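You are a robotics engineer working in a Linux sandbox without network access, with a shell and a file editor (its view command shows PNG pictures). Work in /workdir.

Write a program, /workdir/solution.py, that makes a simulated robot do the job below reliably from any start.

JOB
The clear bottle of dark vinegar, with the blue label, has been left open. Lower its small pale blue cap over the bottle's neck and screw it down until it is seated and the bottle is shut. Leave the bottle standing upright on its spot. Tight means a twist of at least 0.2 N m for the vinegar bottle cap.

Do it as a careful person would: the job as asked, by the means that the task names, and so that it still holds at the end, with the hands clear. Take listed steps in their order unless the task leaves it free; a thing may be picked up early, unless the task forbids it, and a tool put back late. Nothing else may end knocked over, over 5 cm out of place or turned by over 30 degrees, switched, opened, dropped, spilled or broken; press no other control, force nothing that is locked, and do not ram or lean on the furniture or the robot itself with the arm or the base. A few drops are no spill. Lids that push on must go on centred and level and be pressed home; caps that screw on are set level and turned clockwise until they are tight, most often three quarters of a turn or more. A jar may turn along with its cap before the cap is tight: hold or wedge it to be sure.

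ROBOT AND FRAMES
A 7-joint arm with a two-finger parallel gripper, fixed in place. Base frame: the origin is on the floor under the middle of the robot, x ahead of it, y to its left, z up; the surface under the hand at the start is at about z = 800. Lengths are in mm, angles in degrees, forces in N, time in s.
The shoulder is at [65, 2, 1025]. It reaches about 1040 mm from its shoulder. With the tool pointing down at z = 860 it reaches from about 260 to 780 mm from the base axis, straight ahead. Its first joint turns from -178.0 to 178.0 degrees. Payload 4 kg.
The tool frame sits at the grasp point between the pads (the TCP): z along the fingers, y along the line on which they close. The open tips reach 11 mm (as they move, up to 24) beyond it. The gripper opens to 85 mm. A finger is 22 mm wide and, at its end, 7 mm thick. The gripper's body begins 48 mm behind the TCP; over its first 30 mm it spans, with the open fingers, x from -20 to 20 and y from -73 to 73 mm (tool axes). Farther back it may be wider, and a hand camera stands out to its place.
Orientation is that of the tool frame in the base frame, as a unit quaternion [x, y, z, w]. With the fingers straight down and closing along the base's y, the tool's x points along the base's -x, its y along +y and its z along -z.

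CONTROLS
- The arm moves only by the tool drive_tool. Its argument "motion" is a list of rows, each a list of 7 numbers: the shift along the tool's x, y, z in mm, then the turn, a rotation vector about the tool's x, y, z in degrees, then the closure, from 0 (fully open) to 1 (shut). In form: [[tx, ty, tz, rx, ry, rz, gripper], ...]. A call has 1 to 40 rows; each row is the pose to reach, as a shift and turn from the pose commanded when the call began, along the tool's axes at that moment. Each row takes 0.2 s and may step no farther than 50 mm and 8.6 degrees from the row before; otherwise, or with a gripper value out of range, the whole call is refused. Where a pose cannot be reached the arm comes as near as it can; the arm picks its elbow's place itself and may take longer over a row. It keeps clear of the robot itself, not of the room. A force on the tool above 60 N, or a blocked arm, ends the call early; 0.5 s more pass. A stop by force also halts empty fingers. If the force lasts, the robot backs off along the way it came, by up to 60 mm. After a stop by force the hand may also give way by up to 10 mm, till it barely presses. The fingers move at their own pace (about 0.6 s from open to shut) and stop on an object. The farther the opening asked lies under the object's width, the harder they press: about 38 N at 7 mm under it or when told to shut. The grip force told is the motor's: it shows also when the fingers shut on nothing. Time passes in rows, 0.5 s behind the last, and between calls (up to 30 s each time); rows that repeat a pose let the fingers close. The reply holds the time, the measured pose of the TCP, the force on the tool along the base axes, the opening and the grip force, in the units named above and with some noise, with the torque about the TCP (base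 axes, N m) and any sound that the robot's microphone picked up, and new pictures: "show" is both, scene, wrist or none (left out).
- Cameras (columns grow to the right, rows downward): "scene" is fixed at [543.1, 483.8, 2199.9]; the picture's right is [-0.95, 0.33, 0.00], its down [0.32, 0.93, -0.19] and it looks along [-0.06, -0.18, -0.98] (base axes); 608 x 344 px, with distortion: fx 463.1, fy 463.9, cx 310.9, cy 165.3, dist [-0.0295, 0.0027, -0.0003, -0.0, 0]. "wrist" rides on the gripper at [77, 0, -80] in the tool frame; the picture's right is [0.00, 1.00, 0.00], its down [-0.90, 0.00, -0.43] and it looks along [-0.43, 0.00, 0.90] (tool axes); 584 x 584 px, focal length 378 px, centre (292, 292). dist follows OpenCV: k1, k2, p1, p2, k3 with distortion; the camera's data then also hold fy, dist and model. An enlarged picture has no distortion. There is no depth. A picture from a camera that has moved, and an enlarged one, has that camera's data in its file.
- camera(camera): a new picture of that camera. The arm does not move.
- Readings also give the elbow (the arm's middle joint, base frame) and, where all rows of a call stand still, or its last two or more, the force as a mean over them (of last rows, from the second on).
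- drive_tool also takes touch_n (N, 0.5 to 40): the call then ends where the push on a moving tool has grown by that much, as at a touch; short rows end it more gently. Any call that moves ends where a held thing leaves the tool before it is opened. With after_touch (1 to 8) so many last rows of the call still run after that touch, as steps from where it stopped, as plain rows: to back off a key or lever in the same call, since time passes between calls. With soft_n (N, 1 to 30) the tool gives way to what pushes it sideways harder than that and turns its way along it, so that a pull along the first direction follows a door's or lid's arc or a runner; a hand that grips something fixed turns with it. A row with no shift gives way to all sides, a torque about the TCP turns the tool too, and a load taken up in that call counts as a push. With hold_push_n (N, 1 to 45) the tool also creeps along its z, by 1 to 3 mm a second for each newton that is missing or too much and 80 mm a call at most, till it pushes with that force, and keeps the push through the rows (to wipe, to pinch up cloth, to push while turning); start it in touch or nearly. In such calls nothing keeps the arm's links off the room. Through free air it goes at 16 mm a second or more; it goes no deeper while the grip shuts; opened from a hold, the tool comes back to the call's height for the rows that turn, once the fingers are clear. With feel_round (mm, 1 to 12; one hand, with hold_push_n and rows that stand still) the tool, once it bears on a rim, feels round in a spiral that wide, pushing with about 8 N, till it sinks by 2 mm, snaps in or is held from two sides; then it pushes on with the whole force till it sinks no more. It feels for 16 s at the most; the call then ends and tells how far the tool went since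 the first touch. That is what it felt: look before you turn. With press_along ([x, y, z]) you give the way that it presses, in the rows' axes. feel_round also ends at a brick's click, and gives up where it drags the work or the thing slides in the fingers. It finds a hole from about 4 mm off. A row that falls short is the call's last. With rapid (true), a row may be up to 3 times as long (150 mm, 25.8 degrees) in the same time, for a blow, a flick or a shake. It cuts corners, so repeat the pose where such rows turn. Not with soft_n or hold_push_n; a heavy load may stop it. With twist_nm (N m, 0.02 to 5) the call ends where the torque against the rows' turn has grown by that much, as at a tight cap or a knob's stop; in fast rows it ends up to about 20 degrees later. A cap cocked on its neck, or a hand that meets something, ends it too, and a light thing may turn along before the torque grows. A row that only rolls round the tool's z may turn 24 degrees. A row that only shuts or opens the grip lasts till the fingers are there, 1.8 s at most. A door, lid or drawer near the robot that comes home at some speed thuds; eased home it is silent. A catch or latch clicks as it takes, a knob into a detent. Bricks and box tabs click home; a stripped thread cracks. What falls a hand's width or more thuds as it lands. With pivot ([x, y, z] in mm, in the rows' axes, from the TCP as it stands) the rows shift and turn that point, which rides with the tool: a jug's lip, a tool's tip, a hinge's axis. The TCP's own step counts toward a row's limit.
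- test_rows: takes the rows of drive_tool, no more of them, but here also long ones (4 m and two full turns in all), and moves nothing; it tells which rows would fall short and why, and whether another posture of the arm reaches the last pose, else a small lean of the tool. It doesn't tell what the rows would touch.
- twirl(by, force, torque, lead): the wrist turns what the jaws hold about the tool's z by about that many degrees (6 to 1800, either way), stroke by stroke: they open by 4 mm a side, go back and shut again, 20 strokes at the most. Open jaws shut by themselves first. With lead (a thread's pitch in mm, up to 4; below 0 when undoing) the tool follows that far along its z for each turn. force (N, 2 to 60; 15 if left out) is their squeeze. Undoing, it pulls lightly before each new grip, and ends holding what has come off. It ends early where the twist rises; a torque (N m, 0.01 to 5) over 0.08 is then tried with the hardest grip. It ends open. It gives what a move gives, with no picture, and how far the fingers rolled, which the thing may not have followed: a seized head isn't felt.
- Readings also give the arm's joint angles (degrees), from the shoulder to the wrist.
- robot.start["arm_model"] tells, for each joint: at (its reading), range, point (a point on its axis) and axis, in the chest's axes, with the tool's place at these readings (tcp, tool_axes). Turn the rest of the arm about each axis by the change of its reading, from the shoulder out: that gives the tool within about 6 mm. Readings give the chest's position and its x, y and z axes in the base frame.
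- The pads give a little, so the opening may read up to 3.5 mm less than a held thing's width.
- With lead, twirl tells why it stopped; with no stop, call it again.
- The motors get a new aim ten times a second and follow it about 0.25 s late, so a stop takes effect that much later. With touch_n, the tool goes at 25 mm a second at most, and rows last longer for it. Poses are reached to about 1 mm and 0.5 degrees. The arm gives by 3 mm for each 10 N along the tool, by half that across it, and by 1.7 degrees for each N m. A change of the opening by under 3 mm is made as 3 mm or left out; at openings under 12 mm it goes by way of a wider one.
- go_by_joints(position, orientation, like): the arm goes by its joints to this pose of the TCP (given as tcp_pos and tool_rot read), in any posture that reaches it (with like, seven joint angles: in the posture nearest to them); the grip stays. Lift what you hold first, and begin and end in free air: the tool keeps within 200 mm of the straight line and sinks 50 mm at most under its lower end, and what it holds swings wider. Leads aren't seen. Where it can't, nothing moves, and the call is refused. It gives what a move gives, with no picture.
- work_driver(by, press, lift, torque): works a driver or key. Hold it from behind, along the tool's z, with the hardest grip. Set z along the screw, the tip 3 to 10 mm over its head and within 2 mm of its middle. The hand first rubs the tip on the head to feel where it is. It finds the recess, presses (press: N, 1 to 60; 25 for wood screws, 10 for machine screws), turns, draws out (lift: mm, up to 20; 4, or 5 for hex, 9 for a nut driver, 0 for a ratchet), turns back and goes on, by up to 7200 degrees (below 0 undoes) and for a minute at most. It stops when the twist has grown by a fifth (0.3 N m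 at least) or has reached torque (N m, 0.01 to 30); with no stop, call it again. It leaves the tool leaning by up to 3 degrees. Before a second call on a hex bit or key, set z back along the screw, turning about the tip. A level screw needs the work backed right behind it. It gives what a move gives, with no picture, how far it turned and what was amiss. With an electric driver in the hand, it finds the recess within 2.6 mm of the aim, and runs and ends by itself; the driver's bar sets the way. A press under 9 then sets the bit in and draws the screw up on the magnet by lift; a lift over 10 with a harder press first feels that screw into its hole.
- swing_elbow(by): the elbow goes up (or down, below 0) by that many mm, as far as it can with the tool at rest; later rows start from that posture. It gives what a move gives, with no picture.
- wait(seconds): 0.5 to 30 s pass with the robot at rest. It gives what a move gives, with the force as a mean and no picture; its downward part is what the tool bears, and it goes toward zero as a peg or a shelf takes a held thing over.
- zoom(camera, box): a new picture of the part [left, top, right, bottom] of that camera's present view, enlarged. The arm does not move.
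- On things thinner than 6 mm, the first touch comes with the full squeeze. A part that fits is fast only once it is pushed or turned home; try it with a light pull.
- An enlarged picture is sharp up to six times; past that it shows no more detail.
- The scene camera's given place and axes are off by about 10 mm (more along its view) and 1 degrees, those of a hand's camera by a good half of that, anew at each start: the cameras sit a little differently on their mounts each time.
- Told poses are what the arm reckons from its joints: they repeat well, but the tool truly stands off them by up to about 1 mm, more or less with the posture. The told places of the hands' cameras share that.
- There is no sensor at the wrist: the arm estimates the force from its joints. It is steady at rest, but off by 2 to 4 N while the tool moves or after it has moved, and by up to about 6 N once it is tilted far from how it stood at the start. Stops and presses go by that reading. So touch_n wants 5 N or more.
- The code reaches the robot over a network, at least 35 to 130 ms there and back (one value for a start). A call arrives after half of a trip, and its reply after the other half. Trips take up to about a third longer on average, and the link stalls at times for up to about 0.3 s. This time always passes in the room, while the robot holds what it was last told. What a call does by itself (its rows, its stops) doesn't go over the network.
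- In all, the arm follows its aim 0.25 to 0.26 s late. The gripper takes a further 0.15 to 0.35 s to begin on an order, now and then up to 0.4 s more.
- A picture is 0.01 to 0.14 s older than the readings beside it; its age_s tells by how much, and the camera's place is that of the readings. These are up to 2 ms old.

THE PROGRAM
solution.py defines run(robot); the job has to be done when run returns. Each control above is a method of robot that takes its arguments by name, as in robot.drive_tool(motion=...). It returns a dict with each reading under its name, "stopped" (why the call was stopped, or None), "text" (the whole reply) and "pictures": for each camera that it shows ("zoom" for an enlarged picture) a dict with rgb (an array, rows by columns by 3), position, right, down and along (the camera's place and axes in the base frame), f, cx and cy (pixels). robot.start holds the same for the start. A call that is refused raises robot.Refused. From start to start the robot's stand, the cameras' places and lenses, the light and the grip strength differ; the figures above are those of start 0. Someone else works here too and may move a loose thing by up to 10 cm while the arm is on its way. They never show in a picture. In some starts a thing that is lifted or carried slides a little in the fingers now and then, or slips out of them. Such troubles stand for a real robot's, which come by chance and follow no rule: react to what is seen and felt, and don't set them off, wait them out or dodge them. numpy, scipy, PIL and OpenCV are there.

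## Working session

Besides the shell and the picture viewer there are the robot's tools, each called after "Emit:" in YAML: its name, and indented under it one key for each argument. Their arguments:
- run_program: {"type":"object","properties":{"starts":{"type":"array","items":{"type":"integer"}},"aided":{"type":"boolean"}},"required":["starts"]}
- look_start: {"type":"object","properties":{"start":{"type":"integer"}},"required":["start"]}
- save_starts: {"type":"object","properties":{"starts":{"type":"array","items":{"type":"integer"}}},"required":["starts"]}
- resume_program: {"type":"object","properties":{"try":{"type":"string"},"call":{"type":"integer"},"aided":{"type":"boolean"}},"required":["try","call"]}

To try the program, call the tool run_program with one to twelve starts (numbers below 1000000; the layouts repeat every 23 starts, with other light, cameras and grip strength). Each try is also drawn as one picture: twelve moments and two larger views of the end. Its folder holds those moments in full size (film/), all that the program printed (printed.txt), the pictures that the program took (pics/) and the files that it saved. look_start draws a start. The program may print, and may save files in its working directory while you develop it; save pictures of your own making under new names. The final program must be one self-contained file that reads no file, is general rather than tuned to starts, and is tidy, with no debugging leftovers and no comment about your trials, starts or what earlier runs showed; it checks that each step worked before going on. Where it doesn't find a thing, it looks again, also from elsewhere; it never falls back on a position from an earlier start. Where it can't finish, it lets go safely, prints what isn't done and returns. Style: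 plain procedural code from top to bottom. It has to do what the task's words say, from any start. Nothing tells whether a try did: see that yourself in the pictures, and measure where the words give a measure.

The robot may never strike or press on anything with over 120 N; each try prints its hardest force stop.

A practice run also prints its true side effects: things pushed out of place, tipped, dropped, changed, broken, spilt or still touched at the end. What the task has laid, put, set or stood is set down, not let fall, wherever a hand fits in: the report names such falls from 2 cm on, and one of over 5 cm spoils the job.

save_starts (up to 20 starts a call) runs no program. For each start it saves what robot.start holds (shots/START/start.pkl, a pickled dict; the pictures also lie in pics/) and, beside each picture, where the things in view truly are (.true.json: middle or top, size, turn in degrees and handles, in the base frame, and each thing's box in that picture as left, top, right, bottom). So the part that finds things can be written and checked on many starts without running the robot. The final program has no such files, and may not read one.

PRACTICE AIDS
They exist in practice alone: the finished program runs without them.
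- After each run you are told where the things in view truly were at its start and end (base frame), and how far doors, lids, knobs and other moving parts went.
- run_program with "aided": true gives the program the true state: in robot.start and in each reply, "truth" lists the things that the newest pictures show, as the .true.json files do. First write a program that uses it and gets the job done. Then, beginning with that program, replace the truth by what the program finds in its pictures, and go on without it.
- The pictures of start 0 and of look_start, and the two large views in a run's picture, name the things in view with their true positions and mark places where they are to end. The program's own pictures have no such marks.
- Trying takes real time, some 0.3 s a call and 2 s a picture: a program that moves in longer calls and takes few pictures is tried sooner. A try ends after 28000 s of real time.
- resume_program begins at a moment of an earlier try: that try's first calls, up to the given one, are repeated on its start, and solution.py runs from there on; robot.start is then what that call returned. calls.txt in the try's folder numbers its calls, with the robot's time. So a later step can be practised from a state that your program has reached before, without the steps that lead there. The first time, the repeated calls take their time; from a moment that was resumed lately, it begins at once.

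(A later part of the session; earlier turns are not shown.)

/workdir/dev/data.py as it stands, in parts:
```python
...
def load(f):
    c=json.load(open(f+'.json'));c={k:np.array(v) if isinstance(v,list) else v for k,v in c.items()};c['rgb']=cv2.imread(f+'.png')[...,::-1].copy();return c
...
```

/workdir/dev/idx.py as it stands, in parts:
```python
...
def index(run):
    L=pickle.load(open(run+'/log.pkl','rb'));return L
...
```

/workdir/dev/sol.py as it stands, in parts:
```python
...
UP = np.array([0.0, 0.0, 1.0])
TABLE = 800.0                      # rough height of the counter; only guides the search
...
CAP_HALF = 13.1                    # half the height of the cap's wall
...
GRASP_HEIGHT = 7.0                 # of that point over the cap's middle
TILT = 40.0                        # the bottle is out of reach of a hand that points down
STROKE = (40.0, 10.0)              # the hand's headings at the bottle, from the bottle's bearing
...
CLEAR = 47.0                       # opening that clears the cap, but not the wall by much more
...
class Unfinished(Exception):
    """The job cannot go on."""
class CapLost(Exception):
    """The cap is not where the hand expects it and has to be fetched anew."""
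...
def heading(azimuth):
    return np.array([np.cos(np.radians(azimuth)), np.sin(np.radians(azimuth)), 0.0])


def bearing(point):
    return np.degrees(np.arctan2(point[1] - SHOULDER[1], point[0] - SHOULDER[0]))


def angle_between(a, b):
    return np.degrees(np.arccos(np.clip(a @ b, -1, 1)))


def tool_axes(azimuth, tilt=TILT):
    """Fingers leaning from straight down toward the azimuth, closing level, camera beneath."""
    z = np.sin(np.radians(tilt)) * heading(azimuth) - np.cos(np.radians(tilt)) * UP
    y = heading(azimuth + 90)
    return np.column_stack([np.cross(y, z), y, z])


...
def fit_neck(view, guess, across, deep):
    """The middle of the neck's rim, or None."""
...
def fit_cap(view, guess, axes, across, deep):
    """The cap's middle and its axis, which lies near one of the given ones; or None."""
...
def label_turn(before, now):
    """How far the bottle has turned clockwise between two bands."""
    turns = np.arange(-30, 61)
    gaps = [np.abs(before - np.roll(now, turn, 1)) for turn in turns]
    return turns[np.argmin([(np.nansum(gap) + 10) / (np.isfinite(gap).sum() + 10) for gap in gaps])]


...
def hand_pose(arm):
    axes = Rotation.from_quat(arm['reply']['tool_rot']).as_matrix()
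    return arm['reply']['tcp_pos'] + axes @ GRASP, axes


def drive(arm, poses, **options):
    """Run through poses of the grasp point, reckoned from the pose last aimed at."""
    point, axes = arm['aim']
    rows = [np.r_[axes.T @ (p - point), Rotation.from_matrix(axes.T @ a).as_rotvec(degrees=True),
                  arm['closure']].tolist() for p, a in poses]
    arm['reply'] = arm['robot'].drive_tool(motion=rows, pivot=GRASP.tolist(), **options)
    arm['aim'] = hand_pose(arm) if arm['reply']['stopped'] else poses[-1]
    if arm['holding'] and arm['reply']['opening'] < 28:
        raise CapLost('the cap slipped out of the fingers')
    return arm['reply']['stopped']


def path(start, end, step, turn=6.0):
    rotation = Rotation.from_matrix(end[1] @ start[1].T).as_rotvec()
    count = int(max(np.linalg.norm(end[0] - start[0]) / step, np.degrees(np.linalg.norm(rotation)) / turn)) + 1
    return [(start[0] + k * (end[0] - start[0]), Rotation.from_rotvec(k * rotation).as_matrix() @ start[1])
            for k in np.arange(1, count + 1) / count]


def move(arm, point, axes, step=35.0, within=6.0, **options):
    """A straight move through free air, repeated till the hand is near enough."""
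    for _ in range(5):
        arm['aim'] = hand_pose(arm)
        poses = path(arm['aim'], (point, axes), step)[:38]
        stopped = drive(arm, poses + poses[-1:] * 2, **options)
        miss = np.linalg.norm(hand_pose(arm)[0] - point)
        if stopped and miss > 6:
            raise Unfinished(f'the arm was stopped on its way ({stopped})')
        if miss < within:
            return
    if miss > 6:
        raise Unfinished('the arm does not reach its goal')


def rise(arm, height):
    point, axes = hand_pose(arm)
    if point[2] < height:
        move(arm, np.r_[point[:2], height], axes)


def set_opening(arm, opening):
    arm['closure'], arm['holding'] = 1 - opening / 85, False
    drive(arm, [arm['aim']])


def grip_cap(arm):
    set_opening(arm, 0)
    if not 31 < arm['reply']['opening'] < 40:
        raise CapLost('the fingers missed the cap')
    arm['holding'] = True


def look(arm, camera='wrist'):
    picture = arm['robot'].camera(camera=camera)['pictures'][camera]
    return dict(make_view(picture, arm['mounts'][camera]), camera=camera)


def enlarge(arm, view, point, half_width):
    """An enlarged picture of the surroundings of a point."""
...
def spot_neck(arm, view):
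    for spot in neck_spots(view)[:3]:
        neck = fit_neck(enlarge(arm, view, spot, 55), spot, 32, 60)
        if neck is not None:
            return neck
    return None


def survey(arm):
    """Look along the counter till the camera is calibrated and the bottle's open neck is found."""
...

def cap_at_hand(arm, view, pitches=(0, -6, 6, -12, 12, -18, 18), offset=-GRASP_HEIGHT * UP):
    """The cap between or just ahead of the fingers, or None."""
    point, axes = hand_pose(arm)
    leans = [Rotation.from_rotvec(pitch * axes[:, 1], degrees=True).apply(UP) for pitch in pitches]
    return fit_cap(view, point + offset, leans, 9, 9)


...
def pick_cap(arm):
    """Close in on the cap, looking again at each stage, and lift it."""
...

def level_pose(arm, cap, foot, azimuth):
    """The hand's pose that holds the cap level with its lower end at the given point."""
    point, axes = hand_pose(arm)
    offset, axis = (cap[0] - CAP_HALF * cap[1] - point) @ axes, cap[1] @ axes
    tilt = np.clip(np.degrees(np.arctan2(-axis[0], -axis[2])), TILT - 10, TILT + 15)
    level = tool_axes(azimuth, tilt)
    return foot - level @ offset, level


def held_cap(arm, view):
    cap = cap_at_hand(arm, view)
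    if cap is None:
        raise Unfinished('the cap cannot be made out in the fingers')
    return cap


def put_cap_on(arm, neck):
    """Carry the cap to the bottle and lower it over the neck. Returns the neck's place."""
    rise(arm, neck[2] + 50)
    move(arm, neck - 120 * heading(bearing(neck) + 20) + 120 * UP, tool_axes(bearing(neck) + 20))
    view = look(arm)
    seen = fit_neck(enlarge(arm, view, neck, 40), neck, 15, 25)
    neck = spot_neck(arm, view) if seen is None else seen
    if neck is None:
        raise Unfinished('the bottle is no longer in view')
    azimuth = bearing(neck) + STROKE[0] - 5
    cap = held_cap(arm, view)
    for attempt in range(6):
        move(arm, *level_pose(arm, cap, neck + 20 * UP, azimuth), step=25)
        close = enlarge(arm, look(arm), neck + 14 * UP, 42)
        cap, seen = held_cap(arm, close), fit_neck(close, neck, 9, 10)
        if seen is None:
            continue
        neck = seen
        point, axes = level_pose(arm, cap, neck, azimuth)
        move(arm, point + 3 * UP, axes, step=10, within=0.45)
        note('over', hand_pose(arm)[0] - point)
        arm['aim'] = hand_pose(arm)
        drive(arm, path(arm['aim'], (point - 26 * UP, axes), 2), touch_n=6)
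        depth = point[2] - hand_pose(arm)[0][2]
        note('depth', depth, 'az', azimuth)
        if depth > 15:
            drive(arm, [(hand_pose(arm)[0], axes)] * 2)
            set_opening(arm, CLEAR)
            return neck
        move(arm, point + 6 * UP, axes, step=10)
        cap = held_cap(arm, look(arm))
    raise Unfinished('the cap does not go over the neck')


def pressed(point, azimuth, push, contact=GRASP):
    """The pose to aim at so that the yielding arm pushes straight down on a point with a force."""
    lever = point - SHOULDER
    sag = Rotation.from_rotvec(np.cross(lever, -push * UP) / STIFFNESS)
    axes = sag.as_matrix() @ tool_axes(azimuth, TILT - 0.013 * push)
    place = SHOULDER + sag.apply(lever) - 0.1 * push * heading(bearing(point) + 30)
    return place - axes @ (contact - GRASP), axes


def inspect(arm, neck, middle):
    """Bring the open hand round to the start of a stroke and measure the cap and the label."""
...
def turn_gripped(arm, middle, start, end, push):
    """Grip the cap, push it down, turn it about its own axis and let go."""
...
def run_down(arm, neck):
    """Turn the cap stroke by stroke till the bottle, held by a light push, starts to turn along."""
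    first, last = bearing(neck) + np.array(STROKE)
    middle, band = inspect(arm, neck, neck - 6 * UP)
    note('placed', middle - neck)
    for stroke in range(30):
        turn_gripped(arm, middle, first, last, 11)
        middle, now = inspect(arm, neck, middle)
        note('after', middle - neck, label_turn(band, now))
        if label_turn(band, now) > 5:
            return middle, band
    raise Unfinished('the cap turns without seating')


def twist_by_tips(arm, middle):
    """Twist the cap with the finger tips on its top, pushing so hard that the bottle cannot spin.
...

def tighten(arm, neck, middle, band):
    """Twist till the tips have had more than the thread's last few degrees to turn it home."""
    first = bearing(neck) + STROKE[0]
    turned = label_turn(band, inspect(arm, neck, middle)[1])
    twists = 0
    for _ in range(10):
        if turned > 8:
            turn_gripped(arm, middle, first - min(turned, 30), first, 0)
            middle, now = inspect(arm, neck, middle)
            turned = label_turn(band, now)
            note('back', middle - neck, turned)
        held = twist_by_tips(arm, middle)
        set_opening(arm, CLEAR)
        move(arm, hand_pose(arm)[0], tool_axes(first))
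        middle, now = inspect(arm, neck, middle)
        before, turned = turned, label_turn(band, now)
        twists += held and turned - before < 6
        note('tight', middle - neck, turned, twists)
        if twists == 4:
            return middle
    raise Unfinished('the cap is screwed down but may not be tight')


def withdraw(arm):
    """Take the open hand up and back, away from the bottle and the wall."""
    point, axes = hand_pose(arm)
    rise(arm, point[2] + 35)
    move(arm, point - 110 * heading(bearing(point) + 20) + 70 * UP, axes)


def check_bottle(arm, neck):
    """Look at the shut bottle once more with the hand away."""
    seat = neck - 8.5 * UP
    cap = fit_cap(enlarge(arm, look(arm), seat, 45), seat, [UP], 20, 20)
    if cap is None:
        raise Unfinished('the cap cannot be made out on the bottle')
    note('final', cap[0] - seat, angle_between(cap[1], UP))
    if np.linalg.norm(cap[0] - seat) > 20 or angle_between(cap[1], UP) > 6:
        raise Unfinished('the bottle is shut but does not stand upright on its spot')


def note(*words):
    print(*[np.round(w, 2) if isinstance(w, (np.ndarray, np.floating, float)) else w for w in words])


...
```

```bash
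cd /workdir; cp dev/exp.py dev/exp_gap.py; cat > dev/exp.py <<'E'

def run(robot):
    mount,neck,off=map(np.array,([-0.08,-1.86,9.65,-0.04,0.36,-0.3],[557.42,618.84,999.81],[-2.65,-1.61,-8.93]))
    arm = {'robot': robot, 'reply': robot.start, 'closure': 1-47/85, 'holding': False,
           'mounts': {'wrist': mount, 'scene': np.zeros(6)}}
    first = bearing(neck) + STROKE[0]
    middle,band=inspect(arm,neck,neck+off)
    for N in (0,11,23,11,0,23,17):
        point = middle + GRASP_HEIGHT * UP
        move(arm, point, tool_axes(first), within=0.6)
        arm['aim'] = point, tool_axes(first)
        grip_cap(arm)
        drive(arm,[pressed(point, first, s * N) for s in (0.35, 0.7, 1, 1)])
        out=[]
        for seq in (np.linspace(0,-28,15)[1:],np.linspace(-28,0,15)[1:]):
            T=[]
            for t in seq:
                drive(arm,[pressed(point,first+t,N)]);r=arm['reply'];F=np.array(r['contact_force'])
                T.append([F[2],(r['torque']+np.cross((r['tcp_pos']-hand_pose(arm)[0])/1000,F))[2]])
            T=np.array(T)[4:];look(arm);note('N',N,T.mean(0),T.std(0))
        drive(arm,[pressed(point, first, s * N) for s in (1,.55,.2,0,0)])
        set_opening(arm,CLEAR)
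        middle, now = inspect(arm, neck, middle)
E
cat dev/sol.py dev/exp.py dev/wrap.py > solution.py
```

```text
(no output)
```

Emit:
resume_program:
  try: "019_start14"
  call: 108
  aided: true

```text
start 14: the program ran to its end; ended at 426 s after 266 calls; force stops 0; side effects: none; picture: runs/022_start14/film.png
truly, at the start (base frame, mm): vinegar bottle middle [557.0, 619.0, 899.0], turned -31.0 degrees; glass wok lid middle [189.0, 374.0, 839.0], turned -45.0 degrees
truly, at the end (base frame, mm): vinegar bottle middle [554.0, 618.0, 899.0], turned -17.0 degrees; vinegar bottle cap middle [554.0, 618.0, 990.0], turned 54.0 degrees; salt jar lid middle [487.0, 661.0, 896.0], turned to -0.0 degrees (shut 0.0, open 85.0); oil jug lid middle [426.0, 717.0, 962.0], turned to -0.0 degrees (shut 0.0, open 85.0); glass salt jar middle [475.0, 661.0, 845.0], turned -177.0 degrees; large soup bowl middle [589.0, 485.0, 855.0], turned 105.0 degrees; glass oil jug middle [415.0, 714.0, 877.0], turned -160.0 degrees; white china plate middle [590.0, 487.0, 823.0], turned -41.0 degrees; white china plate middle [593.0, 488.0, 817.0], turned 55.0 degrees; steel plate middle [594.0, 489.0, 812.0], turned -45.0 degrees; piece of raw pork middle [444.0, 448.0, 824.0]; small rice bowl middle [442.0, 445.0, 828.0], turned -65.0 degrees; sugar jar lid middle [360.0, 793.0, 896.0], turned to -0.0 degrees (shut 0.0, open 85.0); glass sugar jar middle [349.0, 790.0, 845.0], turned -167.0 degrees; dish soap pump middle [301.0, 842.0, 1042.0], slid to -0.0 (shut 0.0, open 16.0); leek middle [477.0, 316.0, 829.0], turned -45.0 degrees
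truly, parts that move: salt jar lid turns from 0 (shut) to 85 (open) degrees: -0 at the start, -0 to -0 on the way, -0 at the end; oil jug lid turns from 0 (shut) to 85 (open) degrees: -0 at the start, -0 to -0 on the way, -0 at the end; sugar jar lid turns from 0 (shut) to 85 (open) degrees: -0 at the start, -0 to -0 on the way, -0 at the end; dish soap pump slides from 0 (shut) to 16 (open) mm: -0 at the start, -0 to -0 on the way, -0 at the end
```

```bash
cd /workdir; for r in runs/022*; do echo $r; grep -v ' cap ' $r/notes.txt | grep -v press | cut -c1-130; done
```

```text
runs/022_start14
20 N 0 [-1.34  0.05] [0.62 0.08] c[555 619 990 y20 t0] b[555 619 899 y-57 t0]
35 N 0 [-1.45  0.04] [0.84 0.03] c[555 618 990 y48 t0] b[555 618 899 y-30 t0]
57 N 11 [9.84 0.16] [0.63 0.06] c[558 617 990 y22 t0] b[558 617 899 y-55 t0]
72 N 11 [ 9.75 -0.15] [1.21 0.07] c[556 617 990 y51 t0] b[556 617 899 y-26 t0]
95 N 23 [20.88  0.24] [0.88 0.08] c[552 619 990 y26 t0] b[552 619 899 y-45 t0]
110 N 23 [21.63 -0.23] [0.75 0.05] c[552 618 990 y52 t0] b[552 618 899 y-19 t0]
135 N 11 [6.01 0.07] [0.35 0.08] c[551 618 990 y27 t0] b[551 618 899 y-45 t0]
150 N 11 [ 6.   -0.11] [0.71 0.08] c[551 617 990 y54 t0] b[551 617 899 y-17 t0]
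172 N 0 [-1.32  0.05] [0.39 0.07] c[553 619 990 y26 t0] b[553 619 899 y-45 t0]
187 N 0 [-1.17 -0.01] [0.71 0.08] c[553 618 990 y55 t0] b[553 618 899 y-17 t0]
210 N 23 [23.46  0.36] [0.94 0.07] c[553 620 990 y30 t0] b[553 620 899 y-40 t0]
225 N 23 [23.12 -0.32] [0.8 0.1] c[553 619 990 y55 t0] b[553 619 899 y-15 t0]
247 N 17 [15.57  0.23] [0.47 0.13] c[555 619 990 y28 t0] b[555 619 899 y-43 t0]
262 N 17 [16.03 -0.13] [0.75 0.06] c[555 617 990 y53 t0] b[555 617 899 y-17 t0]
```

```bash
cd /workdir; python3 - <<'E'
s=open('dev/sol.py').read()

# drive / move
a=s.index("    if arm['holding'] and arm['reply']['opening'] < 28:")
b=s.index('def path(')
s=s[:a]+'''    stopped = arm['reply']['stopped']
    if arm['holding'] and arm['reply']['opening'] < 28:
        arm['holding'] = False
        raise CapLost('the cap slipped out of the fingers')
    return stopped


'''+s[b:]
s=s.replace("""        if stopped and miss > 6:
            raise""","""        if stopped and 'left the tool' not in stopped and miss > 6:
            raise""")

a=s.index('def held_cap(');b=s.index('def pressed(')
s=s[:a]+'''def held_cap(arm, view):
    """The cap in the fingers, also where it has slid in them."""
    cap = cap_at_hand(arm, view) or cap_at_hand(arm, look(arm), range(-42, 43, 6), 15)
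    if cap is None:
        raise CapLost('the cap cannot be made out in the fingers')
    return cap


def lower(arm, point, axes, depth):
    """Go straight down from above a pose till something is touched; how far below it, or None."""
    arm['aim'] = hand_pose(arm)
    stopped = drive(arm, path(arm['aim'], (point - depth * UP, axes), 2), touch_n=6)
    arm['aim'] = hand_pose(arm)
    return point[2] - arm['aim'][0][2] if stopped else None


def put_back(arm):
    """Set the held cap down where it was picked up."""
    foot, azimuth = arm['source']
    rise(arm, TABLE + 260)
    move(arm, foot + 220 * UP, tool_axes(azimuth))
    cap = cap_at_hand(arm, look(arm), range(-42, 43, 6), 15) or (hand_pose(arm)[0] - GRASP_HEIGHT * UP, UP)
    point, axes = level_pose(arm, cap, foot, azimuth, (0, TILT + 3))
    move(arm, point + 15 * UP, axes, step=25)
    lower(arm, point, axes, 25)
    set_opening(arm, 72)


def find_neck(arm, neck):
    """Look at the neck past the held cap, from one side and then from others."""
    for side, back, height in ((20, 120, 120), (35, 150, 160), (5, 200, 200)):
        azimuth = bearing(neck) + side
        rise(arm, neck[2] + 50)
        move(arm, neck - back * heading(azimuth) + height * UP, tool_axes(azimuth))
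        view = look(arm)
        seen = fit_neck(enlarge(arm, view, neck, 40), neck, 15, 25)
        seen = spot_neck(arm, view) if seen is None else seen
        if seen is not None:
            return seen, view
    raise Unfinished('the bottle is no longer in view')


def put_cap_on(arm, neck):
    """Carry the cap to the bottle and lower it level over the neck. Returns the neck's place."""
    neck, view = find_neck(arm, neck)
    for attempt in range(6):
        azimuth = bearing(neck) + STROKE[0] - 5
        move(arm, *level_pose(arm, held_cap(arm, view), neck + (20 + attempt) * UP, azimuth), step=25)
        close = enlarge(arm, look(arm), neck + 14 * UP, 42)
        seen = fit_neck(close, neck, 9, 10)
        if seen is None:
            neck, view = find_neck(arm, neck)
            continue
        neck, cap = seen, held_cap(arm, close)
        point, axes = level_pose(arm, cap, neck, azimuth)
        if angle_between(axes @ (cap[1] @ hand_pose(arm)[1]), UP) > 6:
            raise CapLost('the cap has slid too far in the fingers')
        move(arm, point + 3 * UP, axes, step=10, within=0.45)
        depth = lower(arm, point, axes, 26)
        note('depth', depth, 'az', azimuth)
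        if depth is not None and depth > 15:
            set_opening(arm, CLEAR)
            return neck
        move(arm, point + 20 * UP, axes, step=10)
        view = look(arm)
    raise Unfinished('the cap does not go over the neck')


'''+s[b:]
s=s.replace('''def level_pose(arm, cap, foot, azimuth):''','''def level_pose(arm, cap, foot, azimuth, tilts=(TILT - 10, TILT + 15)):''')
s=s.replace("TILT - 10, TILT + 15)\n    level","*tilts)\n    level")
s=s.replace('''def cap_at_hand(arm, view, pitches=(0, -6, 6, -12, 12, -18, 18), offset=-GRASP_HEIGHT * UP):''','''def cap_at_hand(arm, view, pitches=range(-18, 19, 6), reach=9):''')
s=s.replace("return fit_cap(view, point + offset, leans, 9, 9)","return fit_cap(view, point - GRASP_HEIGHT * UP, leans, reach, reach)")
s=s.replace("    grip_cap(arm)\n    note('picked az'","    arm['source'] = cap[0] - CAP_HALF * UP, bearing(middle) + 70\n    grip_cap(arm)\n    note('picked az'")

a=s.index('def tighten(');b=s.index('def withdraw(')
s=s[:a]+'''def tighten(arm, neck, middle, band):
    """Twist till the tips have turned well beyond the thread's end, or the loaded bottle turns along."""
    first = bearing(neck) + STROKE[0]
    twists = 0
    for _ in range(8):
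        twists += twist_by_tips(arm, middle)
        set_opening(arm, CLEAR)
        move(arm, hand_pose(arm)[0], tool_axes(first))
        middle, now = inspect(arm, neck, middle)
        note('tight', middle - neck, label_turn(band, now), twists)
        if twists == 4 or (twists > 1 and label_turn(band, now) > 10):
            return
    raise Unfinished('the finger tips do not keep their place on the cap')


'''+s[b:]
s=s.replace('''        if label_turn(band, now) > 5:
            return middle, band
''','''        if label_turn(band, now) > 5:
            turn_gripped(arm, middle, first - min(label_turn(band, now), 30), first, 0)
            return inspect(arm, neck, middle)[0], band
''')
a=s.index('def run(robot):')
s=s[:a]+'''def let_go(arm):
    """End safely: a held cap is set down, and the open hand goes up."""
    try:
        if arm['holding']:
            put_back(arm)
        set_opening(arm, max(CLEAR, arm['reply']['opening']))
        rise(arm, TABLE + 280)
    except (Unfinished, CapLost, arm['robot'].Refused) as trouble:
        print(f'The hand could not be cleared: {trouble}.')


def bring_cap(arm, neck):
    """Fetch the cap and put it on, beginning anew whenever it is lost. Returns the neck's place."""
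    for _ in range(5):
        try:
            pick_cap(arm)
            return put_cap_on(arm, neck)
        except CapLost as trouble:
            print(f'Fetching the cap anew: {trouble}.')
            let_go(arm)
    raise Unfinished('the cap could not be brought to the bottle')


def run(robot):
    arm = {'robot': robot, 'reply': robot.start, 'closure': 0.0, 'holding': False,
           'mounts': {'wrist': np.zeros(6), 'scene': np.zeros(6)}}
    arm['aim'] = hand_pose(arm)
    undone = 'the cap is not on the bottle'
    try:
        neck = bring_cap(arm, survey(arm))
        undone = 'the cap is not screwed down'
        middle, band = run_down(arm, neck)
        undone = 'the cap is screwed down but not tightened'
        tighten(arm, neck, middle, band)
        undone = 'the bottle is shut but its stand is not confirmed'
        withdraw(arm)
        check_bottle(arm, neck)
        print('Done: the cap is seated and tightened, and the bottle stands upright on its spot.')
    except (Unfinished, CapLost, robot.Refused) as trouble:
        let_go(arm)
        print(f'Not done: {undone}, because {trouble}.')
'''
s=s.replace("'the bottle is shut but does not stand upright on its spot'","'it leans or has left its spot'")
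open('dev/sol.py','w').write(s)
E
cat dev/sol.py dev/wrap.py > solution.py; python3 -m pyflakes dev/sol.py 2>&1 | head
cat > dev/sum.py <<'E'
import sys,re,glob,pickle
for d in sorted(sum([glob.glob('/workdir/runs/'+a+'*') for a in sys.argv[1:]],[])):
    N=open(d+'/notes.txt').read().split('\n');L=pickle.load(open(d+'/log.pkl','rb'))
    g=lambda k:[l for l in N if re.match(r'\d+ '+k,l)]
    pk=g('picked');dp=g('depth')
    daz=float(dp[-1].split()[4])-float(pk[-1].split()[3]) if pk and dp else 0
    sh=[float(re.findall(r'\] [-\d.]+ ([\d.]+)',l)[-1]) for l in g('neck')]
    print(d[14:],'grip',pk[-1].split()[4] if pk else '-','picks',len(pk),'depth',[l.split()[2] for l in dp],'rel0 %.0f'%((-45+daz+31)%360),'strokes',len(g('after')),'turn',[l.split(']')[1].split()[0] for l in g('after')[-1:]+g('tight')],'gap',[l.split(']')[1].split()[0] for l in g('twist')],'stops',[l[:60] for l in g('  !') if 'changed by as much' not in l and 'left the tool' not in l],'final',[l.split('final')[1] for l in g('final')])
E
```

```text
python3.13: No module named pyflakes
```

Emit:
run_program:
  starts: [40,41,42,43,44,45,46,47,48,49,50,51]

```text
start 40: the program ran to its end; ended at 298 s after 171 calls; force stops 0; side effects: none; picture: runs/023_start40/film.png
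truly, at the start (base frame, mm): vinegar bottle middle [593.0, 584.0, 899.0], turned -31.0 degrees; glass wok lid middle [225.0, 338.0, 839.0], turned -45.0 degrees
truly, at the end (base frame, mm): vinegar bottle middle [596.0, 582.0, 899.0], turned -37.0 degrees; vinegar bottle cap middle [596.0, 582.0, 990.0], turned 23.0 degrees; salt jar lid middle [524.0, 624.0, 896.0], turned to -0.0 degrees (shut 0.0, open 85.0); large soup bowl middle [624.0, 449.0, 855.0], turned 105.0 degrees; oil jug lid middle [461.0, 682.0, 962.0], turned to -0.0 degrees (shut 0.0, open 85.0); white china plate middle [626.0, 451.0, 823.0], turned -41.0 degrees; piece of raw pork middle [480.0, 412.0, 824.0]; small rice bowl middle [478.0, 409.0, 828.0], turned -65.0 degrees; white china plate middle [628.0, 452.0, 817.0], turned 55.0 degrees; steel plate middle [630.0, 454.0, 812.0], turned -45.0 degrees; glass salt jar middle [512.0, 624.0, 845.0], turned -179.0 degrees; glass oil jug middle [451.0, 678.0, 877.0], turned -160.0 degrees; leek middle [513.0, 281.0, 829.0], turned -45.0 degrees; sugar jar lid middle [396.0, 757.0, 896.0], turned to -0.0 degrees (shut 0.0, open 85.0); bamboo chopping board middle [395.0, 247.0, 809.0], turned -45.0 degrees; dish soap pump middle [337.0, 807.0, 1042.0], slid to -0.0 (shut 0.0, open 16.0)
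truly, parts that move: salt jar lid turns from 0 (shut) to 85 (open) degrees: -0 at the start, -0 to -0 on the way, -0 at the end; oil jug lid turns from 0 (shut) to 85 (open) degrees: -0 at the start, -0 to -0 on the way, -0 at the end; sugar jar lid turns from 0 (shut) to 85 (open) degrees: -0 at the start, -0 to -0 on the way, -0 at the end; dish soap pump slides from 0 (shut) to 16 (open) mm: -0 at the start, -0 to -0 on the way, -0 at the end
Done: the cap is seated and tightened, and the bottle stands upright on its spot.

start 41: the program ran to its end; ended at 290 s after 167 calls; force stops 0; side effects: none; picture: runs/023_start41/film.png
truly, at the start (base frame, mm): vinegar bottle middle [557.0, 619.0, 899.0], turned -31.0 degrees; vinegar bottle cap middle [382.0, 212.0, 831.0], turned -45.0 degrees; bamboo chopping board middle [359.0, 282.0, 809.0], turned -45.0 degrees; glass wok lid middle [189.0, 374.0, 839.0], turned -45.0 degrees; leek middle [477.0, 316.0, 829.0], turned -45.0 degrees; scrap of leek skin middle [259.0, 151.0, 801.0], turned -40.0 degrees; small rice bowl middle [442.0, 445.0, 828.0], turned -65.0 degrees; piece of raw pork middle [444.0, 448.0, 824.0]
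truly, at the end (base frame, mm): vinegar bottle middle [561.0, 619.0, 899.0], turned -32.0 degrees; vinegar bottle cap middle [561.0, 619.0, 990.0], turned 28.0 degrees; large soup bowl middle [589.0, 485.0, 855.0], turned 105.0 degrees; salt jar lid middle [488.0, 660.0, 896.0], turned to -0.0 degrees (shut 0.0, open 85.0); oil jug lid middle [426.0, 717.0, 962.0], turned to -0.0 degrees (shut 0.0, open 85.0); white china plate middle [590.0, 487.0, 823.0], turned -41.0 degrees; white china plate middle [593.0, 488.0, 817.0], turned 55.0 degrees; piece of raw pork middle [444.0, 448.0, 824.0]; small rice bowl middle [442.0, 445.0, 828.0], turned -65.0 degrees; steel plate middle [594.0, 489.0, 812.0], turned -45.0 degrees; glass salt jar middle [477.0, 659.0, 845.0], turned -179.0 degrees; glass oil jug middle [415.0, 714.0, 877.0], turned -160.0 degrees; leek middle [477.0, 316.0, 829.0], turned -45.0 degrees; sugar jar lid middle [360.0, 793.0, 896.0], turned to -0.0 degrees (shut 0.0, open 85.0); bamboo chopping board middle [359.0, 282.0, 809.0], turned -45.0 degrees; dip dish middle [771.0, 326.0, 815.0], turned -45.0 degrees
truly, parts that move: salt jar lid turns from 0 (shut) to 85 (open) degrees: -0 at the start, -0 to -0 on the way, -0 at the end; oil jug lid turns from 0 (shut) to 85 (open) degrees: -0 at the start, -0 to -0 on the way, -0 at the end; sugar jar lid turns from 0 (shut) to 85 (open) degrees: -0 at the start, -0 to -0 on the way, -0 at the end; dish soap pump slides from 0 (shut) to 16 (open) mm: -0 at the start, -0 to -0 on the way, -0 at the end
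Done: the cap is seated and tightened, and the bottle stands upright on its spot.

start 42: the program ran to its end; ended at 282 s after 166 calls; force stops 0; side effects: none; picture: runs/023_start42/film.png
truly, at the start (base frame, mm): vinegar bottle middle [593.0, 584.0, 899.0], turned -31.0 degrees; glass wok lid middle [224.0, 338.0, 839.0], turned -45.0 degrees; bamboo chopping board middle [394.0, 247.0, 809.0], turned -45.0 degrees; vinegar bottle cap middle [417.0, 177.0, 831.0], turned -45.0 degrees
truly, at the end (base frame, mm): vinegar bottle middle [594.0, 584.0, 899.0], turned -34.0 degrees; vinegar bottle cap middle [594.0, 584.0, 990.0], turned 31.0 degrees; salt jar lid middle [523.0, 624.0, 896.0], turned to -0.0 degrees (shut 0.0, open 85.0); large soup bowl middle [624.0, 449.0, 855.0], turned 105.0 degrees; oil jug lid middle [461.0, 682.0, 962.0], turned to -0.0 degrees (shut 0.0, open 85.0); white china plate middle [626.0, 451.0, 823.0], turned -41.0 degrees; piece of raw pork middle [480.0, 413.0, 824.0]; small rice bowl middle [478.0, 410.0, 828.0], turned -65.0 degrees; steel plate middle [629.0, 454.0, 812.0], turned -45.0 degrees; glass salt jar middle [512.0, 624.0, 845.0], turned -179.0 degrees; glass oil jug middle [451.0, 678.0, 877.0], turned -160.0 degrees; leek middle [512.0, 281.0, 829.0], turned -45.0 degrees; sugar jar lid middle [396.0, 757.0, 896.0], turned to -0.0 degrees (shut 0.0, open 85.0); bamboo chopping board middle [394.0, 247.0, 809.0], turned -45.0 degrees; dish soap pump middle [336.0, 807.0, 1042.0], slid to -0.0 (shut 0.0, open 16.0); glass sugar jar middle [384.0, 755.0, 845.0], turned -167.0 degrees
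truly, parts that move: oil jug lid turns from 0 (shut) to 85 (open) degrees: -0 at the start, -0 to -0 on the way, -0 at the end; salt jar lid turns from 0 (shut) to 85 (open) degrees: -0 at the start, -0 to -0 on the way, -0 at the end; sugar jar lid turns from 0 (shut) to 85 (open) degrees: -0 at the start, -0 to -0 on the way, -0 at the end; dish soap pump slides from 0 (shut) to 16 (open) mm: -0 at the start, -0 to -0 on the way, -0 at the end
Done: the cap is seated and tightened, and the bottle stands upright on its spot.

start 43: the program ran to its end; ended at 266 s after 149 calls; force stops 0; side effects: none; picture: runs/023_start43/film.png
truly, at the start (base frame, mm): vinegar bottle middle [557.0, 619.0, 899.0], turned -31.0 degrees; vinegar bottle cap middle [382.0, 212.0, 831.0], turned -45.0 degrees; scrap of leek skin middle [259.0, 151.0, 801.0], turned -40.0 degrees; bamboo chopping board middle [359.0, 282.0, 809.0], turned -45.0 degrees; leek middle [477.0, 316.0, 829.0], turned -45.0 degrees
truly, at the end (base frame, mm): vinegar bottle middle [560.0, 622.0, 899.0], turned -32.0 degrees; vinegar bottle cap middle [560.0, 622.0, 990.0], turned 34.0 degrees; salt jar lid middle [488.0, 660.0, 896.0], turned to -0.0 degrees (shut 0.0, open 85.0); large soup bowl middle [589.0, 485.0, 855.0], turned 105.0 degrees; oil jug lid middle [426.0, 717.0, 962.0], turned to -0.0 degrees (shut 0.0, open 85.0); white china plate middle [590.0, 487.0, 823.0], turned -41.0 degrees; piece of raw pork middle [444.0, 448.0, 824.0]; white china plate middle [593.0, 488.0, 817.0], turned 55.0 degrees; small rice bowl middle [442.0, 445.0, 828.0], turned -65.0 degrees; steel plate middle [594.0, 489.0, 812.0], turned -45.0 degrees; glass salt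 jar middle [476.0, 659.0, 845.0], turned -179.0 degrees; glass oil jug middle [415.0, 714.0, 877.0], turned -160.0 degrees; leek middle [477.0, 316.0, 829.0], turned -45.0 degrees; sugar jar lid middle [360.0, 793.0, 896.0], turned to -0.0 degrees (shut 0.0, open 85.0); bamboo chopping board middle [359.0, 282.0, 809.0], turned -45.0 degrees; dish soap pump middle [301.0, 842.0, 1042.0], slid to -0.0 (shut 0.0, open 16.0)
truly, parts that move: kitchen scale tare button slides from 0 (shut) to 2 (open) mm: -0 at the start, -0 to -0 on the way, -0 at the end; top drawer slides from 0 (shut) to 475 (open) mm: 0 at the start, 0 to 0 on the way, 0 at the end; salt jar lid turns from 0 (shut) to 85 (open) degrees: -0 at the start, -0 to -0 on the way, -0 at the end; oil jug lid turns from 0 (shut) to 85 (open) degrees: -0 at the start, -0 to -0 on the way, -0 at the end; sugar jar lid turns from 0 (shut) to 85 (open) degrees: -0 at the start, -0 to -0 on the way, -0 at the end; dish soap pump slides from 0 (shut) to 16 (open) mm: -0 at the start, -0 to -0 on the way, -0 at the end
Done: the cap is seated and tightened, and the bottle stands upright on its spot.

start 44: the program ran to its end; ended at 283 s after 163 calls; force stops 0; side effects: none; picture: runs/023_start44/film.png
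truly, at the start (base frame, mm): vinegar bottle middle [593.0, 584.0, 899.0], turned -31.0 degrees; glass wok lid middle [225.0, 338.0, 839.0], turned -45.0 degrees
truly, at the end (base frame, mm): vinegar bottle middle [595.0, 583.0, 899.0], turned -34.0 degrees; vinegar bottle cap middle [595.0, 583.0, 990.0], turned 27.0 degrees; salt jar lid middle [524.0, 624.0, 896.0], turned to -0.0 degrees (shut 0.0, open 85.0); large soup bowl middle [624.0, 449.0, 855.0], turned 105.0 degrees; oil jug lid middle [461.0, 682.0, 962.0], turned to -0.0 degrees (shut 0.0, open 85.0); white china plate middle [626.0, 451.0, 823.0], turned -41.0 degrees; piece of raw pork middle [480.0, 412.0, 824.0]; small rice bowl middle [478.0, 409.0, 828.0], turned -65.0 degrees; white china plate middle [628.0, 452.0, 817.0], turned 55.0 degrees; steel plate middle [630.0, 454.0, 812.0], turned -45.0 degrees; glass salt jar middle [512.0, 624.0, 845.0], turned -179.0 degrees; glass oil jug middle [451.0, 678.0, 877.0], turned -160.0 degrees; leek middle [513.0, 281.0, 829.0], turned -45.0 degrees; sugar jar lid middle [396.0, 757.0, 896.0], turned to -0.0 degrees (shut 0.0, open 85.0); bamboo chopping board middle [395.0, 247.0, 809.0], turned -45.0 degrees; dish soap pump middle [337.0, 807.0, 1042.0], slid to -0.0 (shut 0.0, open 16.0)
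truly, parts that move: salt jar lid turns from 0 (shut) to 85 (open) degrees: -0 at the start, -0 to -0 on the way, -0 at the end; oil jug lid turns from 0 (shut) to 85 (open) degrees: -0 at the start, -0 to -0 on the way, -0 at the end; sugar jar lid turns from 0 (shut) to 85 (open) degrees: -0 at the start, -0 to -0 on the way, -0 at the end; dish soap pump slides from 0 (shut) to 16 (open) mm: -0 at the start, -0 to -0 on the way, -0 at the end
Done: the cap is seated and tightened, and the bottle stands upright on its spot.

start 45: the program ran to its end; ended at 31 s after 15 calls; force stops 0; side effects: none; picture: runs/023_start45/film.png
truly, at the start (base frame, mm): vinegar bottle middle [593.0, 584.0, 899.0], turned -31.0 degrees; glass wok lid middle [225.0, 338.0, 839.0], turned -45.0 degrees; pink dish rag middle [185.0, 767.0, 1063.0], its own corners [[173.0, 812.0, 990.0], [166.0, 756.0, 990.0], [184.0, 716.0, 1003.0], [204.0, 794.0, 989.0]], 21% lying open
truly, at the end (base frame, mm): vinegar bottle middle [593.0, 584.0, 899.0], turned -31.0 degrees; large soup bowl middle [624.0, 449.0, 855.0], turned 105.0 degrees; white china plate middle [626.0, 451.0, 823.0], turned -41.0 degrees; steel plate middle [630.0, 454.0, 812.0], turned -45.0 degrees; salt jar lid middle [524.0, 624.0, 896.0], turned to -0.0 degrees (shut 0.0, open 85.0); piece of raw pork middle [480.0, 412.0, 824.0]; small rice bowl middle [478.0, 409.0, 828.0], turned -65.0 degrees; scrap of leek skin middle [553.0, 525.0, 801.0], turned 15.0 degrees; oil jug lid middle [461.0, 682.0, 962.0], turned to -0.0 degrees (shut 0.0, open 85.0); leek middle [513.0, 281.0, 829.0], turned -45.0 degrees; glass salt jar middle [512.0, 624.0, 845.0], turned -179.0 degrees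; glass oil jug middle [451.0, 678.0, 877.0], turned -160.0 degrees; bamboo chopstick middle [935.0, 435.0, 928.0], turned 115.0 degrees; turner middle [967.0, 413.0, 1206.0], turned -135.0 degrees; bamboo chopstick middle [958.0, 438.0, 928.0], turned 80.0 degrees; bamboo chopping board middle [395.0, 247.0, 809.0], turned -45.0 degrees
truly, parts that move: salt jar lid turns from 0 (shut) to 85 (open) degrees: -0 at the start, -0 to -0 on the way, -0 at the end; oil jug lid turns from 0 (shut) to 85 (open) degrees: -0 at the start, -0 to -0 on the way, -0 at the end
Not done: the cap is not on the bottle, because the arm does not reach its goal.

start 46: the program ran to its end; ended at 279 s after 163 calls; force stops 0; side effects: none; picture: runs/023_start46/film.png
truly, at the start (base frame, mm): vinegar bottle middle [628.0, 549.0, 899.0], turned -31.0 degrees; vinegar bottle cap middle [452.0, 142.0, 831.0], turned -45.0 degrees; bamboo chopping board middle [430.0, 212.0, 809.0], turned -45.0 degrees; glass wok lid middle [260.0, 303.0, 839.0], turned -45.0 degrees
truly, at the end (base frame, mm): vinegar bottle middle [631.0, 550.0, 899.0], turned -33.0 degrees; vinegar bottle cap middle [631.0, 550.0, 990.0], turned 34.0 degrees; salt jar lid middle [559.0, 589.0, 896.0], turned to -0.0 degrees (shut 0.0, open 85.0); large soup bowl middle [659.0, 414.0, 855.0], turned 105.0 degrees; oil jug lid middle [496.0, 647.0, 962.0], turned to -0.0 degrees (shut 0.0, open 85.0); white china plate middle [661.0, 416.0, 823.0], turned -41.0 degrees; small rice bowl middle [513.0, 374.0, 828.0], turned -65.0 degrees; glass salt jar middle [547.0, 589.0, 845.0], turned -179.0 degrees; steel plate middle [665.0, 419.0, 812.0], turned -45.0 degrees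; glass oil jug middle [486.0, 643.0, 877.0], turned -160.0 degrees; leek middle [548.0, 246.0, 829.0], turned -45.0 degrees; sugar jar lid middle [431.0, 722.0, 896.0], turned to -0.0 degrees (shut 0.0, open 85.0); bamboo chopping board middle [430.0, 212.0, 809.0], turned -45.0 degrees; dish soap pump middle [372.0, 772.0, 1042.0], slid to -0.0 (shut 0.0, open 16.0); glass sugar jar middle [420.0, 720.0, 845.0], turned -167.0 degrees; dip dish middle [841.0, 255.0, 815.0], turned -45.0 degrees
truly, parts that move: oil jug lid turns from 0 (shut) to 85 (open) degrees: -0 at the start, -0 to -0 on the way, -0 at the end; salt jar lid turns from 0 (shut) to 85 (open) degrees: -0 at the start, -0 to -0 on the way, -0 at the end; top drawer slides from 0 (shut) to 475 (open) mm: 0 at the start, 0 to 0 on the way, 0 at the end; sugar jar lid turns from 0 (shut) to 85 (open) degrees: -0 at the start, -0 to -0 on the way, -0 at the end; dish soap pump slides from 0 (shut) to 16 (open) mm: -0 at the start, -0 to -0 on the way, -0 at the end
Done: the cap is seated and tightened, and the bottle stands upright on its spot.

start 47: the program ran to its end; ended at 265 s after 152 calls; force stops 0; side effects: none; picture: runs/023_start47/film.png
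truly, at the start (base frame, mm): vinegar bottle middle [558.0, 619.0, 899.0], turned -31.0 degrees; glass wok lid middle [189.0, 374.0, 839.0], turned -45.0 degrees; bamboo chopping board middle [359.0, 282.0, 809.0], turned -45.0 degrees; vinegar bottle cap middle [382.0, 212.0, 831.0], turned -45.0 degrees
truly, at the end (base frame, mm): vinegar bottle middle [560.0, 618.0, 899.0], turned -35.0 degrees; vinegar bottle cap middle [560.0, 618.0, 990.0], turned 23.0 degrees; large soup bowl middle [589.0, 484.0, 855.0], turned 105.0 degrees; salt jar lid middle [489.0, 659.0, 896.0], turned to -0.0 degrees (shut 0.0, open 85.0); oil jug lid middle [426.0, 717.0, 962.0], turned to -0.0 degrees (shut 0.0, open 85.0); white china plate middle [591.0, 486.0, 823.0], turned -41.0 degrees; piece of raw pork middle [444.0, 448.0, 824.0]; white china plate middle [593.0, 488.0, 817.0], turned 55.0 degrees; small rice bowl middle [443.0, 445.0, 828.0], turned -65.0 degrees; steel plate middle [594.0, 489.0, 812.0], turned -45.0 degrees; glass salt jar middle [477.0, 659.0, 845.0], turned -179.0 degrees; glass oil jug middle [416.0, 713.0, 877.0], turned -160.0 degrees; leek middle [477.0, 316.0, 829.0], turned -45.0 degrees; sugar jar lid middle [361.0, 793.0, 896.0], turned to -0.0 degrees (shut 0.0, open 85.0); bamboo chopping board middle [359.0, 282.0, 809.0], turned -45.0 degrees; dip dish middle [771.0, 325.0, 815.0], turned -45.0 degrees
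truly, parts that move: salt jar lid turns from 0 (shut) to 85 (open) degrees: -0 at the start, -0 to -0 on the way, -0 at the end; oil jug lid turns from 0 (shut) to 85 (open) degrees: -0 at the start, -0 to -0 on the way, -0 at the end; sugar jar lid turns from 0 (shut) to 85 (open) degrees: -0 at the start, -0 to -0 on the way, -0 at the end; dish soap pump slides from 0 (shut) to 16 (open) mm: -0 at the start, -0 to -0 on the way, -0 at the end
Done: the cap is seated and tightened, and the bottle stands upright on its spot.

start 48: the program ran to its end; ended at 280 s after 150 calls; force stops 0; side effects: none; picture: runs/023_start48/film.png
truly, at the start (base frame, mm): vinegar bottle middle [593.0, 584.0, 899.0], turned -31.0 degrees; vinegar bottle cap middle [417.0, 177.0, 831.0], turned -45.0 degrees; bamboo chopping board middle [394.0, 247.0, 809.0], turned -45.0 degrees; glass wok lid middle [224.0, 338.0, 839.0], turned -45.0 degrees; leek middle [512.0, 281.0, 829.0], turned -45.0 degrees; small rice bowl middle [478.0, 410.0, 828.0], turned -65.0 degrees; piece of raw pork middle [480.0, 413.0, 824.0]; scrap of leek skin middle [294.0, 116.0, 801.0], turned -40.0 degrees; large soup bowl middle [624.0, 449.0, 855.0], turned 105.0 degrees
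truly, at the end (base frame, mm): vinegar bottle middle [599.0, 580.0, 899.0], turned -35.0 degrees; vinegar bottle cap middle [599.0, 580.0, 990.0], turned 28.0 degrees; salt jar lid middle [524.0, 624.0, 896.0], turned to -0.0 degrees (shut 0.0, open 85.0); large soup bowl middle [624.0, 449.0, 855.0], turned 105.0 degrees; oil jug lid middle [461.0, 682.0, 962.0], turned to -0.0 degrees (shut 0.0, open 85.0); white china plate middle [626.0, 451.0, 823.0], turned -41.0 degrees; piece of raw pork middle [480.0, 413.0, 824.0]; small rice bowl middle [478.0, 410.0, 828.0], turned -65.0 degrees; white china plate middle [628.0, 452.0, 817.0], turned 55.0 degrees; steel plate middle [629.0, 454.0, 812.0], turned -45.0 degrees; glass salt jar middle [512.0, 624.0, 845.0], turned -179.0 degrees; glass oil jug middle [451.0, 678.0, 877.0], turned -160.0 degrees; leek middle [512.0, 281.0, 829.0], turned -45.0 degrees; sugar jar lid middle [396.0, 757.0, 896.0], turned to -0.0 degrees (shut 0.0, open 85.0); bamboo chopping board middle [394.0, 247.0, 809.0], turned -45.0 degrees; dish soap pump middle [336.0, 807.0, 1042.0], slid to -0.0 (shut 0.0, open 16.0)
truly, parts that move: salt jar lid turns from 0 (shut) to 85 (open) degrees: -0 at the start, -0 to -0 on the way, -0 at the end; oil jug lid turns from 0 (shut) to 85 (open) degrees: -0 at the start, -0 to -0 on the way, -0 at the end; sugar jar lid turns from 0 (shut) to 85 (open) degrees: -0 at the start, -0 to -0 on the way, -0 at the end; dish soap pump slides from 0 (shut) to 16 (open) mm: -0 at the start, -0 to -0 on the way, -0 at the end
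Done: the cap is seated and tightened, and the bottle stands upright on its spot.

start 49: the program ran to its end; ended at 280 s after 164 calls; force stops 0; side effects: none; picture: runs/023_start49/film.png
truly, at the start (base frame, mm): vinegar bottle middle [628.0, 549.0, 899.0], turned -31.0 degrees; glass wok lid middle [260.0, 303.0, 839.0], turned -45.0 degrees; pink dish rag middle [220.0, 731.0, 1063.0], its own corners [[208.0, 776.0, 990.0], [201.0, 721.0, 990.0], [219.0, 680.0, 1003.0], [239.0, 759.0, 989.0]], 21% lying open
truly, at the end (base frame, mm): vinegar bottle middle [629.0, 545.0, 899.0], turned -35.0 degrees; vinegar bottle cap middle [629.0, 545.0, 990.0], turned 30.0 degrees; salt jar lid middle [559.0, 589.0, 896.0], turned to -0.0 degrees (shut 0.0, open 85.0); large soup bowl middle [659.0, 414.0, 855.0], turned 105.0 degrees; oil jug lid middle [496.0, 647.0, 962.0], turned to -0.0 degrees (shut 0.0, open 85.0); piece of raw pork middle [515.0, 377.0, 824.0]; small rice bowl middle [513.0, 374.0, 828.0], turned -65.0 degrees; white china plate middle [661.0, 416.0, 823.0], turned -41.0 degrees; scrap of leek skin middle [588.0, 490.0, 801.0], turned 15.0 degrees; glass salt jar middle [547.0, 589.0, 845.0], turned -179.0 degrees; steel plate middle [665.0, 419.0, 812.0], turned -45.0 degrees; glass oil jug middle [486.0, 643.0, 877.0], turned -160.0 degrees; leek middle [548.0, 246.0, 829.0], turned -45.0 degrees; sugar jar lid middle [431.0, 722.0, 896.0], turned to -0.0 degrees (shut 0.0, open 85.0); bamboo chopping board middle [430.0, 212.0, 809.0], turned -45.0 degrees; dish soap pump middle [372.0, 772.0, 1042.0], slid to -0.0 (shut 0.0, open 16.0)
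truly, parts that move: oil jug lid turns from 0 (shut) to 85 (open) degrees: -0 at the start, -0 to -0 on the way, -0 at the end; salt jar lid turns from 0 (shut) to 85 (open) degrees: -0 at the start, -0 to -0 on the way, -0 at the end; top drawer slides from 0 (shut) to 475 (open) mm: 0 at the start, 0 to 0 on the way, 0 at the end; sugar jar lid turns from 0 (shut) to 85 (open) degrees: -0 at the start, -0 to -0 on the way, -0 at the end; dish soap pump slides from 0 (shut) to 16 (open) mm: -0 at the start, -0 to -0 on the way, -0 at the end
Done: the cap is seated and tightened, and the bottle stands upright on its spot.

start 50: the program ran to its end; ended at 38 s after 21 calls; force stops 0; side effects: none; picture: runs/023_start50/film.png
truly, at the start (base frame, mm): vinegar bottle middle [558.0, 619.0, 899.0], turned -31.0 degrees; vinegar bottle cap middle [382.0, 212.0, 831.0], turned -45.0 degrees; leek middle [477.0, 316.0, 829.0], turned -45.0 degrees; bamboo chopping board middle [359.0, 282.0, 809.0], turned -45.0 degrees; scrap of leek skin middle [259.0, 151.0, 801.0], turned -40.0 degrees; small rice bowl middle [443.0, 445.0, 828.0], turned -65.0 degrees; piece of raw pork middle [444.0, 448.0, 824.0]; glass wok lid middle [189.0, 374.0, 839.0], turned -45.0 degrees; large soup bowl middle [589.0, 484.0, 855.0], turned 105.0 degrees; white china plate middle [591.0, 486.0, 823.0], turned -41.0 degrees; white china plate middle [593.0, 488.0, 817.0], turned 55.0 degrees; steel plate middle [594.0, 489.0, 812.0], turned -45.0 degrees
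truly, at the end (base frame, mm): vinegar bottle middle [558.0, 619.0, 899.0], turned -31.0 degrees; large soup bowl middle [589.0, 484.0, 855.0], turned 105.0 degrees; white china plate middle [591.0, 486.0, 823.0], turned -41.0 degrees; white china plate middle [593.0, 488.0, 817.0], turned 55.0 degrees; steel plate middle [594.0, 489.0, 812.0], turned -45.0 degrees; salt jar lid middle [489.0, 659.0, 896.0], turned to -0.0 degrees (shut 0.0, open 85.0); piece of raw pork middle [444.0, 448.0, 824.0]; small rice bowl middle [443.0, 445.0, 828.0], turned -65.0 degrees; scrap of leek skin middle [518.0, 561.0, 801.0], turned 15.0 degrees; leek middle [477.0, 316.0, 829.0], turned -45.0 degrees; oil jug lid middle [426.0, 717.0, 962.0], turned to -0.0 degrees (shut 0.0, open 85.0); glass salt jar middle [477.0, 659.0, 845.0], turned -179.0 degrees; glass oil jug middle [416.0, 713.0, 877.0], turned -160.0 degrees; bamboo chopping board middle [359.0, 282.0, 809.0], turned -45.0 degrees; vinegar bottle cap middle [382.0, 212.0, 831.0], turned -45.0 degrees; utensil crock middle [916.0, 435.0, 865.0], turned -45.0 degrees
truly, parts that move: oil jug lid turns from 0 (shut) to 85 (open) degrees: -0 at the start, -0 to -0 on the way, -0 at the end; salt jar lid turns from 0 (shut) to 85 (open) degrees: -0 at the start, -0 to -0 on the way, -0 at the end
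Not done: the cap is not on the bottle, because the arm does not reach its goal.

start 51: the program ran to its end; ended at 275 s after 163 calls; force stops 0; side effects: none; picture: runs/023_start51/film.png
truly, at the start (base frame, mm): vinegar bottle middle [593.0, 584.0, 899.0], turned -31.0 degrees; glass wok lid middle [225.0, 338.0, 839.0], turned -45.0 degrees; bamboo chopping board middle [395.0, 247.0, 809.0], turned -45.0 degrees; vinegar bottle cap middle [417.0, 177.0, 831.0], turned -45.0 degrees; small rice bowl middle [478.0, 409.0, 828.0], turned -65.0 degrees; piece of raw pork middle [480.0, 412.0, 824.0]; leek middle [513.0, 281.0, 829.0], turned -45.0 degrees; scrap of leek skin middle [295.0, 116.0, 801.0], turned -40.0 degrees; oil jug lid middle [461.0, 682.0, 962.0], turned to -0.0 degrees (shut 0.0, open 85.0); salt jar lid middle [524.0, 624.0, 896.0], turned to -0.0 degrees (shut 0.0, open 85.0); large soup bowl middle [624.0, 449.0, 855.0], turned 105.0 degrees; pink dish rag middle [185.0, 767.0, 1063.0], its own corners [[173.0, 812.0, 990.0], [166.0, 756.0, 990.0], [184.0, 716.0, 1003.0], [204.0, 794.0, 989.0]], 21% lying open
truly, at the end (base frame, mm): vinegar bottle middle [596.0, 581.0, 899.0], turned -40.0 degrees; vinegar bottle cap middle [596.0, 581.0, 990.0], turned 20.0 degrees; salt jar lid middle [524.0, 624.0, 896.0], turned to -0.0 degrees (shut 0.0, open 85.0); large soup bowl middle [624.0, 449.0, 855.0], turned 105.0 degrees; oil jug lid middle [461.0, 682.0, 962.0], turned to -0.0 degrees (shut 0.0, open 85.0); white china plate middle [626.0, 451.0, 823.0], turned -41.0 degrees; piece of raw pork middle [480.0, 412.0, 824.0]; small rice bowl middle [478.0, 409.0, 828.0], turned -65.0 degrees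; white china plate middle [628.0, 452.0, 817.0], turned 55.0 degrees; steel plate middle [630.0, 454.0, 812.0], turned -45.0 degrees; glass salt jar middle [512.0, 624.0, 845.0], turned -179.0 degrees; glass oil jug middle [451.0, 678.0, 877.0], turned -160.0 degrees; leek middle [513.0, 281.0, 829.0], turned -45.0 degrees; sugar jar lid middle [396.0, 757.0, 896.0], turned to -0.0 degrees (shut 0.0, open 85.0); bamboo chopping board middle [395.0, 247.0, 809.0], turned -45.0 degrees; dish soap pump middle [337.0, 807.0, 1042.0], slid to -0.0 (shut 0.0, open 16.0)
truly, parts that move: oil jug lid turns from 0 (shut) to 85 (open) degrees: -0 at the start, -0 to -0 on the way, -0 at the end; salt jar lid turns from 0 (shut) to 85 (open) degrees: -0 at the start, -0 to -0 on the way, -0 at the end; sugar jar lid turns from 0 (shut) to 85 (open) degrees: -0 at the start, -0 to -0 on the way, -0 at the end; dish soap pump slides from 0 (shut) to 16 (open) mm: -0 at the start, -0 to -0 on the way, -0 at the end
Done: the cap is seated and tightened, and the bottle stands upright on its spot.
```

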